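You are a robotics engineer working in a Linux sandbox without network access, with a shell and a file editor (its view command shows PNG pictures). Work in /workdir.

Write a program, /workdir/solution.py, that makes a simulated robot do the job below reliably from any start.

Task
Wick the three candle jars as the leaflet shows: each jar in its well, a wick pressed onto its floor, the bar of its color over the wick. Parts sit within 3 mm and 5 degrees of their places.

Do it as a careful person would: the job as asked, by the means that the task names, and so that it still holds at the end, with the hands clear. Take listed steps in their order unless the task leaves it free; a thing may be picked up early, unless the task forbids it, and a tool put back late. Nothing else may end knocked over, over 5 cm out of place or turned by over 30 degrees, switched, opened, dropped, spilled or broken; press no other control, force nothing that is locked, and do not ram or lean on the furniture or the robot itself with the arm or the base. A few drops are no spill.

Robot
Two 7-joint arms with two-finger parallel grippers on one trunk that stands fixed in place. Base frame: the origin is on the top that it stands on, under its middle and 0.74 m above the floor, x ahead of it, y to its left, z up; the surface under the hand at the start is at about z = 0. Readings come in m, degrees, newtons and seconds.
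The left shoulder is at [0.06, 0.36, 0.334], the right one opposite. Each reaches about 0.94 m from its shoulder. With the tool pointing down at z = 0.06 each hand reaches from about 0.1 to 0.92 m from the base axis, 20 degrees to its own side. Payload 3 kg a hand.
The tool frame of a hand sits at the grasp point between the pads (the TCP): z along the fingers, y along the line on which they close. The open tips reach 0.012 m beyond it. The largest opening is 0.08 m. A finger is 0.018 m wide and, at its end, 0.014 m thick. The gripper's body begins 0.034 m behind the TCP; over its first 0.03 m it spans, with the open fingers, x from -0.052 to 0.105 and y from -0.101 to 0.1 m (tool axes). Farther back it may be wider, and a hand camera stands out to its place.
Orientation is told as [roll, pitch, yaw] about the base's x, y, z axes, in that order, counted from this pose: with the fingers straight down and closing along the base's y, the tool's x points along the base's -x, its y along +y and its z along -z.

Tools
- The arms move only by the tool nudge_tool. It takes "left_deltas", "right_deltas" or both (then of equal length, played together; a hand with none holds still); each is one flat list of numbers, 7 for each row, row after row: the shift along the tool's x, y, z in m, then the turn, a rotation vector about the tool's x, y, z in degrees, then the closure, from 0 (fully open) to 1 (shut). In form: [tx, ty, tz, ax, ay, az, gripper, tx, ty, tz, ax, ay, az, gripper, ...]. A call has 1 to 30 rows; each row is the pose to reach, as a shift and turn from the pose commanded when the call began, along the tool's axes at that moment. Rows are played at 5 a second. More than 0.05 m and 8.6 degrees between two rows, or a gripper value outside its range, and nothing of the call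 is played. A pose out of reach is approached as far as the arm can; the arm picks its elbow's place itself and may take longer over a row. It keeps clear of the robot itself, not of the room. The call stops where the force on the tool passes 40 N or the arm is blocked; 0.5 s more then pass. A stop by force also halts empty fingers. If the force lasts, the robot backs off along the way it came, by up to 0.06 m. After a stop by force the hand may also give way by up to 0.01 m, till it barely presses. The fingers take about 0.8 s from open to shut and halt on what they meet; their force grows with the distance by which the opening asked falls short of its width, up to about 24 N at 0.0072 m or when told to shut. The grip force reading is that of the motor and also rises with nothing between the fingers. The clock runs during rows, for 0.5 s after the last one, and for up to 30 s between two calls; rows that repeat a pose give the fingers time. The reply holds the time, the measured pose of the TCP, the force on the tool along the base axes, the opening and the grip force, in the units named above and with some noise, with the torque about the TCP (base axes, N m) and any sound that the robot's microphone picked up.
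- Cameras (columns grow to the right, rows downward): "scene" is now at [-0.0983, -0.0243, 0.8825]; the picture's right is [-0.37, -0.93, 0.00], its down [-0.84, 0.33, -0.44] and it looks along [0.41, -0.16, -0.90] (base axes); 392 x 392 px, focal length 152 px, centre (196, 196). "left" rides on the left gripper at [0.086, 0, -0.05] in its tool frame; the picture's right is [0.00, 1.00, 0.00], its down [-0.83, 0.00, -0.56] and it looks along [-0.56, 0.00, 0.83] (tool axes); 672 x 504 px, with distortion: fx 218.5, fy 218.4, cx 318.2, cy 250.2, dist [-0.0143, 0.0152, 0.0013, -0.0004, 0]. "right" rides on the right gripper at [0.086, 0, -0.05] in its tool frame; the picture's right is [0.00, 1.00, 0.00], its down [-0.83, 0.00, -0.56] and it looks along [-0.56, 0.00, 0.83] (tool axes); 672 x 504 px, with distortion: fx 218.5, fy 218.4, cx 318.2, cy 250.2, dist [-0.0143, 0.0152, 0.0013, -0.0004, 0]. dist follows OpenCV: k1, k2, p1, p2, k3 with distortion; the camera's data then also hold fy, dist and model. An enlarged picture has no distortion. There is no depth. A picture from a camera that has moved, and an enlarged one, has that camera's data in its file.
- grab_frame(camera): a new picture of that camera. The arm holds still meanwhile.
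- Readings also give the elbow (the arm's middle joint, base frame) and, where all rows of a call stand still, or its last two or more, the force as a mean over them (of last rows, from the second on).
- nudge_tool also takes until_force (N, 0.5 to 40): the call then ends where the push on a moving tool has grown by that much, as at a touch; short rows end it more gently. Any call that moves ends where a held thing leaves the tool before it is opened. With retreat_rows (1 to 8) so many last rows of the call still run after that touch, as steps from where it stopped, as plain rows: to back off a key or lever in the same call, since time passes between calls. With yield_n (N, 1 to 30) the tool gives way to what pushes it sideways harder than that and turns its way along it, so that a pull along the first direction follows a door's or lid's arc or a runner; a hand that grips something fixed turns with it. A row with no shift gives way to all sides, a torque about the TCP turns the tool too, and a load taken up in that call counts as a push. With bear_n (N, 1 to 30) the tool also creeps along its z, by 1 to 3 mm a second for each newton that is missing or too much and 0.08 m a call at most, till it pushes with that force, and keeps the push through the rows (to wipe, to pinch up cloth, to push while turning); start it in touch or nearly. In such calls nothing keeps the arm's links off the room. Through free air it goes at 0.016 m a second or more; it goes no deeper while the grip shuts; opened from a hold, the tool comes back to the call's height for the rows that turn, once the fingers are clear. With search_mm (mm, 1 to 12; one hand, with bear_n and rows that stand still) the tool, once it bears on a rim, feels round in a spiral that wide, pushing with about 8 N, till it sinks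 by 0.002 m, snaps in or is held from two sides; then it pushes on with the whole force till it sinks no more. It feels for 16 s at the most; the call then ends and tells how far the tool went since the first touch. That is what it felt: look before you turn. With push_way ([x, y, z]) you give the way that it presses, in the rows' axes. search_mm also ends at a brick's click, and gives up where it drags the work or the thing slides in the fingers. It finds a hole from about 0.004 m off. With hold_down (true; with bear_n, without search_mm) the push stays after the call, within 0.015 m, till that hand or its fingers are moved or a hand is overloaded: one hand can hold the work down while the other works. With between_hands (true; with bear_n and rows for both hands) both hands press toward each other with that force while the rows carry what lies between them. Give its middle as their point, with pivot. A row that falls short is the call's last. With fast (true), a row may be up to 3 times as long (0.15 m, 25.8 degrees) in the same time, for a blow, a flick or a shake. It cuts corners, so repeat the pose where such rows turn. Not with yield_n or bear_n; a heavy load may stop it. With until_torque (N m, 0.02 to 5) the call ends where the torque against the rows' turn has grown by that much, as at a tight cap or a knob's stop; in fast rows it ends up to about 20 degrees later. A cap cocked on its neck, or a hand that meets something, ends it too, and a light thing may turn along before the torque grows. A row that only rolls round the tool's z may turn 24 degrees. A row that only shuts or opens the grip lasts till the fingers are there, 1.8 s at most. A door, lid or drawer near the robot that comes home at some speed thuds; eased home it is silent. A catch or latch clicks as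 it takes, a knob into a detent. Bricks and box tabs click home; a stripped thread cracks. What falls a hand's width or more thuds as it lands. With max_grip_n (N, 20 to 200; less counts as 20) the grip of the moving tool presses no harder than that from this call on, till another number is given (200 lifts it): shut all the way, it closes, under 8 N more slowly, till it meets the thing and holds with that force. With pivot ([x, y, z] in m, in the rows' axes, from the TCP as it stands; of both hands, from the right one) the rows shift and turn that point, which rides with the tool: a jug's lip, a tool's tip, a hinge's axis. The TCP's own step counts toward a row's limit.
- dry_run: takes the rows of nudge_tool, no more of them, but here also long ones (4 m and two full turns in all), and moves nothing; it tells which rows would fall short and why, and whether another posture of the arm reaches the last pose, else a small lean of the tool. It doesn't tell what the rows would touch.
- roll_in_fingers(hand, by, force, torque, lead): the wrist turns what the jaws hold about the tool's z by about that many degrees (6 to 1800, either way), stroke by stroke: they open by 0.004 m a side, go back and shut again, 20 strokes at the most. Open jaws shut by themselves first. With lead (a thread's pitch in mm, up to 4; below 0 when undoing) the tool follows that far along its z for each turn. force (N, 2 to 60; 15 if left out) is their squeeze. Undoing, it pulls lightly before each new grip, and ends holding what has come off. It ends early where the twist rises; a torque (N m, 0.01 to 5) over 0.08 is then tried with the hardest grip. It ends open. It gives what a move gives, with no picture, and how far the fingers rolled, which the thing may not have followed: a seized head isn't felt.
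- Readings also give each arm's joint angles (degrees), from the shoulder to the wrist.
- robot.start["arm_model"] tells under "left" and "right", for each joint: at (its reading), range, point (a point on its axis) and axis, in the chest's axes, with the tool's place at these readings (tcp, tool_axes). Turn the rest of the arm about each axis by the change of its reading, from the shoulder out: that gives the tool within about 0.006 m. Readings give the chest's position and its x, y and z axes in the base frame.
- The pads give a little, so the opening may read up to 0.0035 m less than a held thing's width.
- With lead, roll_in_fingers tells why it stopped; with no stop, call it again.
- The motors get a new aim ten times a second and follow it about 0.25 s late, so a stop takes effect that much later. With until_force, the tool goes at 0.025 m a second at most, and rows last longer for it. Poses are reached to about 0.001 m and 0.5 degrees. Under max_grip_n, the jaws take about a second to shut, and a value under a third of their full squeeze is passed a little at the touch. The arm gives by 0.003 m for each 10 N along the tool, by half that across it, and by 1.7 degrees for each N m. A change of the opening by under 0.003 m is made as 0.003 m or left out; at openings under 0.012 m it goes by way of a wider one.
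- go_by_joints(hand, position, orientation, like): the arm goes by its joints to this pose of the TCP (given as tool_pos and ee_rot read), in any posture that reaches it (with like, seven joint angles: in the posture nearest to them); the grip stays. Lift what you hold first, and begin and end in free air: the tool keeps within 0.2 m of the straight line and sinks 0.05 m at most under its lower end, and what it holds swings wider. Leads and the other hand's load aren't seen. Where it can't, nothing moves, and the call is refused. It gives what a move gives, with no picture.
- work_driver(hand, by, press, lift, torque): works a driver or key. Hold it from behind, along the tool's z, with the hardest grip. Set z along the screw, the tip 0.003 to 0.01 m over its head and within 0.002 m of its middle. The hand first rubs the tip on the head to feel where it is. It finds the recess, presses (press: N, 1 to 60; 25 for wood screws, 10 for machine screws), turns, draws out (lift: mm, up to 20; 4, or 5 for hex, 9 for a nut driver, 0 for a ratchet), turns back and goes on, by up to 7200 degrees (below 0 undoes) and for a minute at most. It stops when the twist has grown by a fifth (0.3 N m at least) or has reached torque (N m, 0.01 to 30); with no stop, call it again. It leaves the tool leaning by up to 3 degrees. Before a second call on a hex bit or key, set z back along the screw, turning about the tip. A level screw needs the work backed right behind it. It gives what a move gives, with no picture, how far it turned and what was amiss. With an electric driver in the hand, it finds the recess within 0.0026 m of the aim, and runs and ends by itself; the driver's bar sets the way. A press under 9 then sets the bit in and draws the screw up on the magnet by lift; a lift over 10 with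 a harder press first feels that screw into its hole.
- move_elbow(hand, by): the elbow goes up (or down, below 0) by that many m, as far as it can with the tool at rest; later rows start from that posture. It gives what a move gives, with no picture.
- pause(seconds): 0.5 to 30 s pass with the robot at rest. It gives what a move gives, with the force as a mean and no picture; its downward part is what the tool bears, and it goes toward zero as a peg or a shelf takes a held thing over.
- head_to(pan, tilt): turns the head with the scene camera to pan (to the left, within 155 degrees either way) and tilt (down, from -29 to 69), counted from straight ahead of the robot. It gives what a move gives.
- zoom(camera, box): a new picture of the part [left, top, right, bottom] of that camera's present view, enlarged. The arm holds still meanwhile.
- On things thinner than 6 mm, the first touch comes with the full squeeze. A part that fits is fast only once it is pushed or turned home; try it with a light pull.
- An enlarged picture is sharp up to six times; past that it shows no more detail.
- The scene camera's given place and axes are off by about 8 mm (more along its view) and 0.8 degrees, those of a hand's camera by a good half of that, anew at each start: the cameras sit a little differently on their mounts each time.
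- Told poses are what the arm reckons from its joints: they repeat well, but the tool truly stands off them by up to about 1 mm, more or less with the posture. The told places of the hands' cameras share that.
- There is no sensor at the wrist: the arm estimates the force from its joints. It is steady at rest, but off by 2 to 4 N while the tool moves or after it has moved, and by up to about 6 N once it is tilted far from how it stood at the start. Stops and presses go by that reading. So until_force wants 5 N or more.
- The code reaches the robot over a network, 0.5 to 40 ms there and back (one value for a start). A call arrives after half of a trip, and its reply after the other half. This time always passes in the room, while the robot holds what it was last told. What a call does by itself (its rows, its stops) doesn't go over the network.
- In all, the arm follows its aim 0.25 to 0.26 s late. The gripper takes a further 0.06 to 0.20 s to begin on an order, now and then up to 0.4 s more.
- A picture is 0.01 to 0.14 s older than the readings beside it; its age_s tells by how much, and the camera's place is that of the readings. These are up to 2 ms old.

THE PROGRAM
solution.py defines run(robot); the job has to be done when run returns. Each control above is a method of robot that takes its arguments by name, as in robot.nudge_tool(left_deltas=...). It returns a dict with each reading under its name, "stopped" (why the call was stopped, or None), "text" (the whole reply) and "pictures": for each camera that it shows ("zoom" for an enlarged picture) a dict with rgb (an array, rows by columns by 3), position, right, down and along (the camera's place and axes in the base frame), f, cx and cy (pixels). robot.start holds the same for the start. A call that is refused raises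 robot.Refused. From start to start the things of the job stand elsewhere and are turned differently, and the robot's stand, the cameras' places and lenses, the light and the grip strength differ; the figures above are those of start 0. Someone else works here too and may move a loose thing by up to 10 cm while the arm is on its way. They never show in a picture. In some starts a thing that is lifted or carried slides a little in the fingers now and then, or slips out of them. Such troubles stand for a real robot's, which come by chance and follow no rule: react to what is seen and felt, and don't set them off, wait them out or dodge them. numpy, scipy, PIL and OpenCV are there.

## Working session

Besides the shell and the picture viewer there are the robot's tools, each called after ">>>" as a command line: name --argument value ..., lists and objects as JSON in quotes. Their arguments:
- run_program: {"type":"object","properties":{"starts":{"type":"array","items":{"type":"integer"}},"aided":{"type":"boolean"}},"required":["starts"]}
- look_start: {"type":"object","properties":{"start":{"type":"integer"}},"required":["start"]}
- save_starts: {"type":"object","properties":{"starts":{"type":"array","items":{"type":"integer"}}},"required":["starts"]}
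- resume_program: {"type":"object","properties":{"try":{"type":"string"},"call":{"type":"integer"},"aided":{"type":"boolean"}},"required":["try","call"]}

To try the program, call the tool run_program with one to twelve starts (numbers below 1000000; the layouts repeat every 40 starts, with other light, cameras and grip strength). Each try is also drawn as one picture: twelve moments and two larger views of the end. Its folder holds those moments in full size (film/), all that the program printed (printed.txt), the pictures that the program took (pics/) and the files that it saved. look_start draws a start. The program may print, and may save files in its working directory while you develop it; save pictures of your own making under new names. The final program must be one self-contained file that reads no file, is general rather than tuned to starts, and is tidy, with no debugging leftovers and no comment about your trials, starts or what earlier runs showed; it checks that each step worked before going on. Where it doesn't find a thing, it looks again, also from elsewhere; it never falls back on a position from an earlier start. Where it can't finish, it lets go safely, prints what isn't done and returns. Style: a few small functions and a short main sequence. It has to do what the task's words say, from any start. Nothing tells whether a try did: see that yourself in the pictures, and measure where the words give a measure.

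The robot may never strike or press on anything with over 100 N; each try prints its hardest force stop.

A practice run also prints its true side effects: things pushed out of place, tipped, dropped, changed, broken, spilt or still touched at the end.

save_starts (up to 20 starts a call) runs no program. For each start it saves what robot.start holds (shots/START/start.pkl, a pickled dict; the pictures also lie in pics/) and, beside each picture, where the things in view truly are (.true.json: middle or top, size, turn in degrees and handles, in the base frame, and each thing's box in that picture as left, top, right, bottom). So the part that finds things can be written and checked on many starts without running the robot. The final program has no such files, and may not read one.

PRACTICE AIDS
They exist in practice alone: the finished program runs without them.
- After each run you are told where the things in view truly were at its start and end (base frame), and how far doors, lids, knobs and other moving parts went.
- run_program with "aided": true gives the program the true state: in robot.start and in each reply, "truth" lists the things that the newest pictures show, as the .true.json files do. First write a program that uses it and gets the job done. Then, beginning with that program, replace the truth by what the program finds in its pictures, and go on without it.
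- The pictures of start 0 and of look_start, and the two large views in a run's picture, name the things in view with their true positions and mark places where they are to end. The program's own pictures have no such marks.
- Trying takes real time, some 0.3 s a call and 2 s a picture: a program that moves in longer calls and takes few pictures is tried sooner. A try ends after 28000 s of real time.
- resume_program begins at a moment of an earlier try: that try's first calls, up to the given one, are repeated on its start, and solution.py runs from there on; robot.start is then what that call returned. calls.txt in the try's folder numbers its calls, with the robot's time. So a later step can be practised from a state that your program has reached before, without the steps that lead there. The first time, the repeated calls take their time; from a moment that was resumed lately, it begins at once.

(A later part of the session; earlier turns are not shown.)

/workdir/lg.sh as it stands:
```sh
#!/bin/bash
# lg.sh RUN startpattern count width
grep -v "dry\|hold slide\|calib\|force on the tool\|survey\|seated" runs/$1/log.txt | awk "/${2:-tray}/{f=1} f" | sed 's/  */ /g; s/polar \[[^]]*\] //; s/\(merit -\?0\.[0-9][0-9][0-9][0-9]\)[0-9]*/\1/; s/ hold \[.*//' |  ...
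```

```bash
cd /workdir; ./lg.sh 026_start3 DROPPED 30 200; echo; tail -3 runs/026_start3/calls.txt | cut -c1-400; echo; ./lg.sh 026_start6 "DROPPED orange wick" 40 200; echo;  ./lg.sh 026_start10 "DROPPED orange wick" 60 170
```

```text
[126 145s] DROPPED green wick [ 0.3009 -0.2846 0.218 13.9696 29.9 ]
[126 145s] Trying again: the arm was held up on its way (dropped).
[137 156s] examined True green wick [ 0.3012 -0.2855 0.024 87.2516 0. ] views 3 score 0.48 e[-0.8 0.5 5.3]
[143 167s] sighted green wick score 0.44
[143 167s] grip green wick [ 0.2997 -0.2856 0.106 12.2516 30. ] merit 0.0139
[145 169s] NOT SIGHTED green wick score 0.48
[145 169s] Trying again: the green wick is not between the fingers.
[156 181s] examined True green wick [ 0.3013 -0.2853 0.024 112.31 0. ] views 3 score 0.48 e[-0.7 0.7 5.3]
[162 192s] sighted green wick score 0.55
[162 192s] grip green wick [ 0.3036 -0.2839 0.106 37.31 30. ] merit 0.0139
[164 195s] sighted green wick score 0.62
[167 198s] taken green wick [ 0.3041 -0.2835 0.0544 37.3491 -0.0003] score 0.62 e[ 2.1 2.5 35.7] w 0.002
[170 200s] tray shift [-0.0938 -0.0469]
[184 214s] sighted orange wick score 0.89
[184 214s] grip orange wick [ 0.5981 -0.3945 0.088 0. 30. ] merit 0.0139
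[186 217s] sighted orange wick score 0.88
[190 221s] taken orange wick [ 0.5983 -0.3946 0.0361 -0.25 0. ] score 0.88 e[ 0.3 0.4 29.4] w 0.0022
[193 226s] Stopped: row 1 steps farther than a row can; nothing moved. Not done: orange wick, blue wick, orange bar, green bar, blue bar
[197 241s] end real 381 s, cpu 62 s j3 46.0 j5 25.2

195 238.3 s nudge_tool
196 239.1 s nudge_tool
197 240.6 s nudge_tool

[194 241s] DROPPED orange wick [ 0.3371 0.1782 0.12 -24.8105 -29.9998]
[194 241s] Trying again: the arm was held up on its way (dropped).
[196 243s] FELL SHORT [ 0.337 0.1781 0.1204 -24.5997 -30.1002] of [ 0.337 0.1781 0.1803 -24.6997 -30.1002] [93.7, -18.9, -76.9, 165.4, -132.2, 17.0, 118.0]
[198 244s] FELL SHORT [ 0.337 0.1781 0.1203 -24.6997 -30.1002] of [ 0.337 0.1781 0.35 -24.5997 -30.1002] [93.7, -18.9, -76.9, 165.4, -132.2, 17.0, 118.0]
[199 248s] BY JOINTS [43.9, -24.7, 1.0, 138.9, 0.4, 95.7, -0.5]
[208 256s] examined True orange wick [ 0.3888 0.1544 0.0101 -25.8701 -94.9036] views 3 score 0.67 e[0.3 0.1 0.3] TILT 95
[214 268s] sighted orange wick score 0.66
[214 268s] grip orange wick [ 0.3361 0.1804 0.0171 -25.8701 30.0964] merit 0.0139
[216 271s] NOT SIGHTED orange wick score 0.74
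[216 271s] Trying again: the orange wick is not between the fingers.
[227 282s] examined True orange wick [ 0.3891 0.1541 0.01 -25.6766 -94.5897] views 3 score 0.68 e[ 0.5 -0.3 0.4] TILT 95
[239 294s] sighted orange wick score 0.71
[239 294s] grip orange wick [ 0.3284 0.184 0.0171 -25.6766 30.4103] merit 0.0139
[241 297s] sighted orange wick score 0.67
[244 300s] taken orange wick [ 0.3873 0.1546 0.0399 -26. -94.0898] score 0.67 e[-1.3 0.4 30.6] TILT 95 w 0.0021
[250 314s] put down [ 0.5039 0.378 0.075 -96.0431 34.7 ]
[260 326s] examined True orange wick [ 0.4964 0.3118 0.0104 -95.9202 -95.365 ] views 3 score 0.66 e[-0.9 -0.4 0.2] TILT 95
[260 326s] made room [ 0.4964 0.3118 0.0104 -95.9202 -95.365 ]
[260 326s] attempt open orange wick 0.003
[267 342s] sighted blue wick score 0.89
[267 342s] grip blue wick [ 0.1166 -0.0746 0.088 -90. 30. ] merit 0.0139
[269 345s] sighted blue wick score 0.86
[272 347s] taken blue wick [ 0.1164 -0.0746 0.0361 -90.1012 0. ] score 0.86 e[-0.6 0.4 29.4] w 0.0027
[275 351s] tray shift [0.0469 0.0469]
[291 368s] sighted orange wick score 0.58
[291 368s] grip orange wick [ 0.504 0.3782 0.0168 -95.9202 -23.365 ] merit 0.0096
[293 371s] sighted orange wick score 0.70
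[296 374s] taken orange wick [ 0.497 0.3126 0.0401 -96. -95.565 ] score 0.70 e[-0.2 0.4 29.7] TILT 95 w 0.0021
[303 392s] put down [ 0.4404 0.4001 0.1264 6. 72. ]
[312 400s] examined True orange wick [ 0.4262 0.3988 0. -24.3299 -0. ] views 3 score 0.62 e[-0.8 0.8 -0.8]
[312 400s] made room [ 0.4262 0.3988 0. -24.3299 -0. ]
[312 400s] attempt open orange wick 0.003
[335 434s] NOT SIGHTED orange wick score 0.19
[369 470s] Trying again: the orange wick does not keep its place.
[380 482s] examined True orange wick [ 0.426 0.3987 0. 124.1166 0. ] views 3 score 0.65 e[-1. 0.7 -0.8]
[403 513s] NOT SIGHTED orange wick score 0.17
[437 550s] Trying again: the orange wick does not keep its place.
[448 561s] examined True orange wick [ 0.4261 0.399 0. 90.5547 -0. ] views 3 score 0.64 e[-0.9 1. -0.8]
[516 644s] Trying again: the orange wick does not keep its place.
[527 655s] examined True orange wick [ 0.426 0.3994 0. -91.297 0. ] views 3 score 0.63 e[-1. 1.4 -0.8]

[184 221s] DROPPED orange wick [ 0.383 -0.2629 0.12 20.6494 -30.2 ]
[184 221s] Trying again: the arm was held up on its way (dropped).
[186 222s] FELL SHORT [ 0.3843 -0.2631 0.2032 20.6502 -29.9 ] of [ 0.3833 -0.2628 0.2599 20.65 -30. ] [-9.8, -34.1, 47.8, 173.8, 88.9, 15.4, -66.4]
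[188 223s] FELL SHORT [ 0.3854 -0.2621 0.205 20.65 -30. ] of [ 0.3843 -0.2631 0.35 20.6502 -29.9 ] [-12.6, -36.3, 50.5, 173.7, 89.0, 18.0, -65.6]
[189 226s] BY JOINTS [43.6, -24.8, 1.2, 138.9, 0.3, 95.7, -0.3]
[198 236s] examined True orange wick [ 0.4397 -0.2447 0.01 17.1734 -95.6288] views 3 score 0.63 e[ 0.7 -1. -0.4] TILT 95
[198 236s] attempt open orange wick 0.001
[198 236s] attempt open orange wick -0.001
[204 249s] sighted blue wick score 0.84
[204 249s] grip blue wick [ 0.5435 -0.4499 0.088 -15. 30. ] merit 0.0139
[206 252s] sighted blue wick score 0.78
[209 255s] taken blue wick [ 0.5429 -0.45 0.0353 -14.85 0. ] score 0.78 e[-0.1 -1. 28.6] w 0.0023
[212 258s] tray shift [ 0.2344 -0.3281]
[222 270s] attempt open orange wick 0.001
[222 270s] attempt open orange wick -0.001
[222 270s] attempt open orange wick -0.003
[228 275s] sighted orange wick score 0.74
[228 275s] grip orange wick [ 0.3845 -0.2618 0.0161 17.1734 14.3712] merit -0.0008
[230 278s] sighted orange wick score 0.53
[233 281s] taken orange wick [ 0.4501 -0.2418 0.0405 16.9 -95.9289] score 0.53 e[11. 2.2 29.8] TILT 95 w 0.002
[239 292s] put down [ 0.4169 -0.2445 0.0797 17.8293 20.7001]
[248 299s] examined True orange wick [ 0.469 -0.2276 0.01 17.5921 -96.0132] views 3 score 0.65 e[ 2.1 -0.2 -0.7] TILT 95
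[248 299s] made room [ 0.469 -0.2276 0.01 17.5921 -96.0132]
[248 299s] attempt open orange wick -0.003
[254 310s] sighted orange wick score 0.79
[254 310s] grip orange wick [ 0.4046 -0.2479 0.016 17.5921 13.9868] merit 0.0061
[256 313s] sighted orange wick score 0.60
[260 317s] taken orange wick [ 0.4671 -0.2279 0.0404 17.6244 -96.0131] score 0.60 e[ 0.2 -0.5 29.7] TILT 95 w 0.002
[266 332s] put down [ 0.4686 -0.6695 0.0745 60. 20. ]
[275 342s] examined True orange wick [ 0.5019 -0.6151 0.0108 60.0047 -94.7722] views 3 score 0.70 e[ 0.3 -1.1 1. ] TILT 95
[275 342s] made room [ 0.5019 -0.6151 0.0108 60.0047 -94.7722]
[275 342s] attempt open orange wick -0.003
[281 355s] sighted orange wick score 0.76
[281 355s] grip orange wick [ 0.4696 -0.6711 0.017 -119.9953 46.7722] merit 0.0118
[283 357s] sighted orange wick score 0.39
[286 360s] taken orange wick [ 0.5032 -0.6136 0.0409 -120.0271 94.7722] score 0.39 e[ 1.7 0.4 31.1] TILT 95 w 0.002
[316 381s] put down [ 0.4529 -0.2638 0.1245 -77.8259 -47.8 ]
[326 391s] examined True orange wick [ 0.455 -0.2763 0. 29.4087 -0. ] views 3 score 0.65 e[ 1. -0.3 -0.8]
[326 391s] made room [ 0.455 -0.2763 0. 29.4087 -0. ]
[326 391s] attempt open orange wick -0.003
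[332 403s] sighted orange wick score 0.74
[332 403s] grip orange wick [ 0.4555 -0.2764 0.082 14.4087 30. ] merit 0.0139
[334 406s] sighted orange wick score 0.74
[337 408s] taken orange wick [ 0.4556 -0.2762 0.0298 14.35 -0.2 ] score 0.74 e[ 1.4 -0.2 29. ] w 0.0023
[340 412s] tray shift [-0.1406 -0.1406]
[355 427s] sighted orange bar score 0.98
[355 427s] grip orange bar [ 0.5516 -0.3301 0.018 -28.7813 30. ] merit 0.0138
[357 430s] sighted orange bar score 0.96
[360 434s] taken orange bar [ 0.5477 -0.3282 0.0303 152.1505 0.1003] score 0.96 e[ 0.6 -0.2 29.8]y0.2 w 0.0577
[366 445s] DROPPED orange bar [ 0.3711 -0.2286 0.07 10.0827 -27.8474]
[366 445s] Trying again: the arm was held up on its way (dropped).
[381 462s] examined True orange bar [ 0.351 -0.2282 0.0155 -114.8057 177.1688] views 3 score 0.88 e[ 0.9 0.4 -0. ]y0.2 TILT 180
[386 471s] sighted orange bar score 0.86
[386 471s] grip orange bar [ 0.3549 -0.2241 0.0183 66.0537 34.8312] merit 0.0051
[388 474s] sighted orange bar score 0.86
[391 477s] taken orange bar [ 0.35 -0.2281 0.046 -114.9572 177.1688] score 0.86 e[-0.2 0.6 30.5]y0.0 TILT 180 w 0.0577
[397 490s] put down [ 0.4598 -0.2751 0.0785 11.8531 32.1 ]
[409 502s] examined True orange bar [ 0.4572 -0.2768 0.0169 -168.1132 177.1016] views 3 score 0.84 e[106.8 -47.9 1.4]y-53.1 TILT 180
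[409 502s] made room [ 0.4572 -0.2768 0.0169 -168.1132 177.1016]
[409 502s] attempt open orange bar 0.003
```

```bash
cd /workdir; ./lg.sh 026_start10 "DROPPED orange bar" 70 170 | tail -62; sed -n 188,194p runs/026_start3/calls.txt; grep -n "19[0-3] " runs/026_start3/log.txt | cut -c1-200; awk '/^\[31[2-9]|^\[3[2-6][0-9]/' runs/026_start6/log.txt | cut -c1-220; cat t30.py
```

```text
[409 502s] examined True orange bar [ 0.4572 -0.2768 0.0169 -168.1132 177.1016] views 3 score 0.84 e[106.8 -47.9 1.4]y-53.1 TILT 180
[409 502s] made room [ 0.4572 -0.2768 0.0169 -168.1132 177.1016]
[409 502s] attempt open orange bar 0.003
[420 514s] sighted orange bar score 0.87
[420 514s] grip orange bar [ 0.4638 -0.2784 0.0196 10.4024 49.8984] merit 0.0123
[422 517s] sighted orange bar score 0.86
[426 521s] taken orange bar [ 0.4572 -0.2797 0.0474 -167.7291 177.3014] score 0.86 e[106.8 -50.8 31.9]y-52.7 TILT 180 w 0.0577
[432 528s] put down [ 0.4632 -0.2787 0.0786 11.7709 49.8004]
[444 540s] examined True orange bar [ 0.4574 -0.2805 0.0157 -167.3807 178.198 ] views 3 score 0.84 e[107.1 -51.6 0.2]y-52.4 TILT 180
[444 540s] made room [ 0.4574 -0.2805 0.0157 -167.3807 178.198 ]
[444 540s] attempt open orange bar 0.003
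[449 551s] sighted green bar score 0.95
[449 551s] grip green bar [ 0.7015 -0.5617 0.018 9.5625 30. ] merit 0.0117
[451 553s] sighted green bar score 0.97
[454 557s] taken green bar [ 0.6979 -0.562 0.0308 9.9498 -0. ] score 0.97 e[ 0.9 0. 30.3]y-0.1 w 0.0636
[458 565s] nudge {} [0.4205, -0.2235, 0.1601] [-0.1, -28.2, 39.5] w 0.0796 F [-0.7, -0.9, 1.9] ['heard: thud'] 
[460 568s] DROPPED green bar [ 0.4207 -0.223 0.16 39.4815 -27.9 ]
[460 568s] Trying again: the arm was held up on its way (dropped).
[475 584s] examined True green bar [ 0.4252 -0.2145 0. 41.1709 -0. ] views 3 score 0.84 e[-271.8 347.5 -0.5]y31.2
[480 593s] sighted green bar score 0.97
[480 593s] grip green bar [ 0.415 -0.2026 0.018 -49.2823 15. ] merit 0.0101
[482 596s] sighted green bar score 0.94
[485 599s] taken green bar [ 0.4248 -0.2146 0.0307 41. -0. ] score 0.94 e[-272.2 347.4 30.2]y31.0 w 0.0191
[491 609s] put down [ 0.55 -0.3084 0.0779 5.8257 14.9 ]
[491 609s] made room [ 0.5672 -0.3067 -0. 96. 0. ]
[491 609s] attempt open green bar 0.003
[496 616s] sighted green bar score 0.94
[496 616s] grip green bar [ 0.5666 -0.3029 0.018 96.1719 30. ] merit 0.0129
[498 618s] sighted green bar score 0.97
[504 624s] taken green bar [ 0.5663 -0.3063 0.0299 95.7486 0.3003] score 0.97 e[-130.7 255.8 29.4]y85.7 w 0.0636
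[507 629s] tray shift [0.2812 1.2188]
[518 641s] tray shift [0.5625 0.7969]
[519 641s] HOME green bar off mm [ 0.6 1.4 0. -0.3] score 0.93 e[-394.1 278.1 60.5]y34.6
[524 648s] sighted blue bar score 0.99
[524 648s] grip blue bar [ 0.3685 -0.5083 0.018 -64.3281 30. ] merit 0.0137
[526 651s] sighted blue bar score 0.97
[529 654s] taken blue bar [ 0.3659 -0.504 0.0297 115.3 0. ] score 0.97 e[-0.1 -0. 29.2]y0.3 w 0.0698
[533 660s] tray shift [0.5625 0.7969]
[546 673s] tray shift [0.5156 0.6094]
[547 673s] HOME blue bar off mm [ 1.1 0.9 0. -0.3] score 0.96 e[ 5.9 150.9 72.5]y-70.4
[553 683s] sighted orange bar score 0.76
[553 683s] grip orange bar [ 0.4609 -0.28 0.0186 -168.412 -25.802 ] merit 0.0082
[555 686s] sighted orange bar score 0.64
[559 690s] taken orange bar [ 0.4581 -0.2828 0.0461 -166.1434 178.0981] score 0.64 e[107.9 -53.9 30.6]y-51.1 TILT 180 w 0.0573
[596 717s] put down [ 0.4719 -0.5958 0.0795 59.8514 48.0002]
[608 731s] examined True orange bar [ 0.4739 -0.5925 0.0107 -121.0078 91.2145] views 3 score 0.88 e[ 0. -1. 0.6]y-1.0 TILT 90
[608 731s] made room [ 0.4739 -0.5925 0.0107 -121.0078 91.2145]
[608 731s] attempt open orange bar 0.003
[613 743s] sighted orange bar score 0.80
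[613 743s] grip orange bar [ 0.4705 -0.6051 0.0186 -121.5234 48.2145] merit 0.0115
[615 745s] sighted orange bar score 0.72
[618 749s] taken orange bar [ 0.474 -0.5925 0.0405 -120.1251 91.7143] score 0.72 e[ 0.2 -1. 30.3]y-0.1 TILT 90 w 0.0577
[624 760s] put down [ 0.4128 -0.5577 0.0779 -119.8437 -25.9 ]
[637 774s] examined True orange bar [ 0.4089 -0.5648 0. -119.1177 -0. ] views 3 score 0.86 e[ 0.9 -0.8 -0.5]y0.9
[637 774s] made room [ 0.4089 -0.5648 0. -119.1177 -0. ]
[637 774s] attempt open orange bar 0.003
[642 786s] sighted orange bar score 0.99
[642 786s] grip orange bar [ 0.4074 -0.5686 0.018 -119.5083 30. ] merit 0.0129
[644 789s] sighted orange bar score 0.98
[647 792s] taken orange bar [ 0.4089 -0.5651 0.0294 -119.7003 0. ] score 0.98 e[ 0.9 -1.1 28.9]y0.3 w 0.0577
[651 800s] tray shift [0.1875 0.9141]
[661 812s] tray shift [0.4219 1.125 ]
188 218.7 s nudge_tool
189 219.6 s nudge_tool
190 220.7 s nudge_tool
191 221.3 s dry_run
192 224.2 s nudge_tool
193 226.5 s nudge_tool
194 234.2 s dry_run
4:[25 34s] survey [ 0.448  -0.2192  0.2195] green jar e[-1.5  0.  -0.5] | orange jar e[-2.4  2.1 -0.5] | blue jar e[-1.2  0.1 -0.5] | green bar e[-1.2  1.1 -0.5]y0.3 | wick holder e[0.2 0.8 0. ]y-0.3 
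72:[190 221s] taken orange wick [ 0.5983 -0.3946  0.0361 -0.25    0.    ] score 0.88 e[ 0.3  0.4 29.4] w 0.0022 hold [  0.0411   0.      -0.0708  -0.     -30.    ]
73:[193 226s] Stopped: row 1 steps farther than a row can; nothing moved. Not done: orange wick, blue wick, orange bar, green bar, blue bar
[312 400s] examined True orange wick [  0.4262   0.3988   0.     -24.3299  -0.    ] views 3 score 0.62 e[-0.8  0.8 -0.8]
[312 400s] made room [  0.4262   0.3988   0.     -24.3299  -0.    ]
[312 400s] attempt open orange wick 0.003
[316 411s] survey [0.4255 0.3986 0.1425] 
[320 414s] survey [0.5396 0.4105 0.2202] blue bar e[-0.7  0.7 -0.5]y-0.5
[325 423s] survey [ 0.1573 -0.0013  0.221 ] wick holder e[-0.6  0.6  0. ]y0.0 | orange bar e[-0.9  0.3 -0.5]y-0.6 | green bar e[-0.9  1.  -0.5]y-0.6 | blue bar e[-0.8  0.3 -0.5]y-0.1
[329 428s] survey [0.4481 0.2191 0.2195] wick holder e[-0.6  0.8  0. ]y0.0 | blue bar e[-0.6  0.4 -0.5]y-0.3 | orange wick e[-0.7  1.5 -0.8]
[333 431s] survey [0.4256 0.4001 0.1415] orange wick e[-0.7  1.4 -0.8]
[335 434s] NOT SIGHTED orange wick score 0.19
[339 435s] survey [0.426  0.3991 0.1418] 
[343 439s] survey [0.539  0.4115 0.2198] blue bar e[-0.8  0.5 -0.5]y-0.3
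[348 446s] survey [ 0.1563 -0.0007  0.2194] wick holder e[-0.7  0.7  0. ]y-0.1 | orange bar e[-1.   0.6 -0.5]y-0.8 | green bar e[-0.9  0.7 -0.5]y0.2 | blue bar e[-0.8  0.4 -0.5]y-0.2
[352 451s] survey [0.4486 0.2192 0.2208] wick holder e[0.6 2.1 0. ]y-0.4 | blue bar e[-1.   0.3 -0.5]y-0.1 | orange wick e[-0.7  2.1 -0.8]
[356 455s] survey [0.4265 0.4007 0.1423] 
[360 458s] survey [0.5387 0.4118 0.2202] blue bar e[-0.4  1.3 -0.5]y0.1
[365 466s] survey [ 0.1565 -0.0005  0.2199] wick holder e[0.2 1.2 0. ]y0.3 | orange bar e[-0.7  0.7 -0.5]y-1.0 | green bar e[-0.7  1.4 -0.5]y-0.2 | blue bar e[-0.5  0.4 -0.5]y-0.2
[369 470s] survey [0.4484 0.219  0.2203] wick holder e[-0.7  0.8  0. ]y0.1 | blue bar e[-1.   0.1 -0.5]y-0.7 | orange wick e[-0.6  2.1 -0.8]
[369 470s] Trying again: the orange wick does not keep its place.
from rl import *
import sys
ims=[]
for a in sys.argv[1:]:
    r,ks=a.split(':'); I=runpics(r)
    for k in ks.split(','): k=min(I,key=lambda n:abs(n-int(k))); im=img(pic(I[k])); cv2.putText(im,f'{r} {k}',(5,20),0,.6,(0,0,255),2); ims.append(im)
tile(ims,min(len(ims),4 if len(ims)>6 else 3),480 if len(ims)>6 else 560)
```

```bash
cd /workdir; python3 t30.py 026_start6:316,333,335,339,356 026_start10:332; cat t41.py; cat rl.py
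```

```text
from feas import *
import time
for s in (27,6,36):
  b=bench_of(s); f=b.filled()
  for p in b.jars+b.wicks: p.pose=b.home(p); p.done=True
  for part,grasp,var,pose in ((b.bars[0],4,0,[.46,-.256*-b.arm.sign,.015,149,180]),(b.bars[0],5,2,[.46,-.256*-b.arm.sign,.015,149,180]),(b.bars[0],2,0,[.46,-.256*-b.arm.sign,.01,149,90]),(b.jars[2],1,0,[.46,-.256*-b.arm.sign,.0285,149,90]),(b.jars[2],0,1,[.46,-.256*-b.arm.sign,0,149,0]),(b.wicks[2],1,0,[.46,-.256*-b.arm.sign,.01,149,95])):
    g=part.grasps[grasp]; b.held,b.grasp=part,g; b.hold=squared(part,g.frames[var,0]); old=part.pose; part.pose=np.array(pose,float)
    t=time.time(); lean=best_lean(b); sp=list(itertools.islice(free_spots(b,lean),0,42,3))
    print(s,part.name,grasp,'lean',lean,len(sp),'%.1fs'%(time.time()-t),*[f"{apart(q,part.pose):.2f}/{b.arm.polar(holding_at(b,q))[3]:.0f}" for q in sp])
    part.pose=old
import glob,pickle,json,re,numpy as np,cv2
from PIL import Image
from final import *
np.set_printoptions(precision=4,suppress=True,linewidth=200)
def loadpic(f):
    d=json.load(open(f[:-4]+'.json')); d={k:(np.array(v) if isinstance(v,list) else v) for k,v in d.items()}; d['rgb']=np.array(Image.open(f).convert('RGB')); return d
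def runpics(run):
    r=glob.glob(f'runs/{run}*')[0]; info=pickle.load(open(r+'/pics.pkl','rb')); files=sorted(glob.glob(r+'/pics/*_zoom.png'),key=lambda f:int(f.split('/')[-1].split('_')[0]))
    assert len(files)==len(info),(len(files),len(info))
    for (n,i),f in zip(sorted(info.items()),files): i['file']=f
    return info
def pic(i,cor=None):
    d=loadpic(i['file']); w=i['white'] if i['white'] is not None else Picture(d).grey([.3,0])
    return Picture(d,w,(i['cor'] if i['cor'] is not None else np.eye(4)) if cor is None else cor)
def drawp(p,shape,pose,im,col,k=1,within=np.eye(4),r=24):
    F=within@frame([pose]); eyes=apply(np.linalg.inv(F),p.eye[None,:3,3])[:,0]
    for q in p.pixels(apply(F,shape.silhouette(eyes)[0])[0]): cv2.circle(im,tuple(np.clip((q*k-.5)*16,-1e5,1e5).astype(int)),r,col,-1,cv2.LINE_AA,4)
def img(p,k=1): return cv2.resize(np.clip(p.rgb*255,0,255).astype('u1')[:,:,::-1],None,fx=k,fy=k,interpolation=cv2.INTER_CUBIC)
def tile(ims,cols,w=640,name='v.png'):
    ims=[cv2.resize(i,(w,int(i.shape[0]*w/i.shape[1])),interpolation=cv2.INTER_AREA) for i in ims]
    h=max(i.shape[0] for i in ims); ims=[np.pad(i,((0,h-i.shape[0]),(0,0),(0,0))) for i in ims]
    while len(ims)%cols: ims.append(ims[0]*0)
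    cv2.imwrite(name,np.vstack([np.hstack(ims[i:i+cols]) for i in range(0,len(ims),cols)]))
def truth(i,name): return [t for t in i['truth'] if t['name']==name]
```

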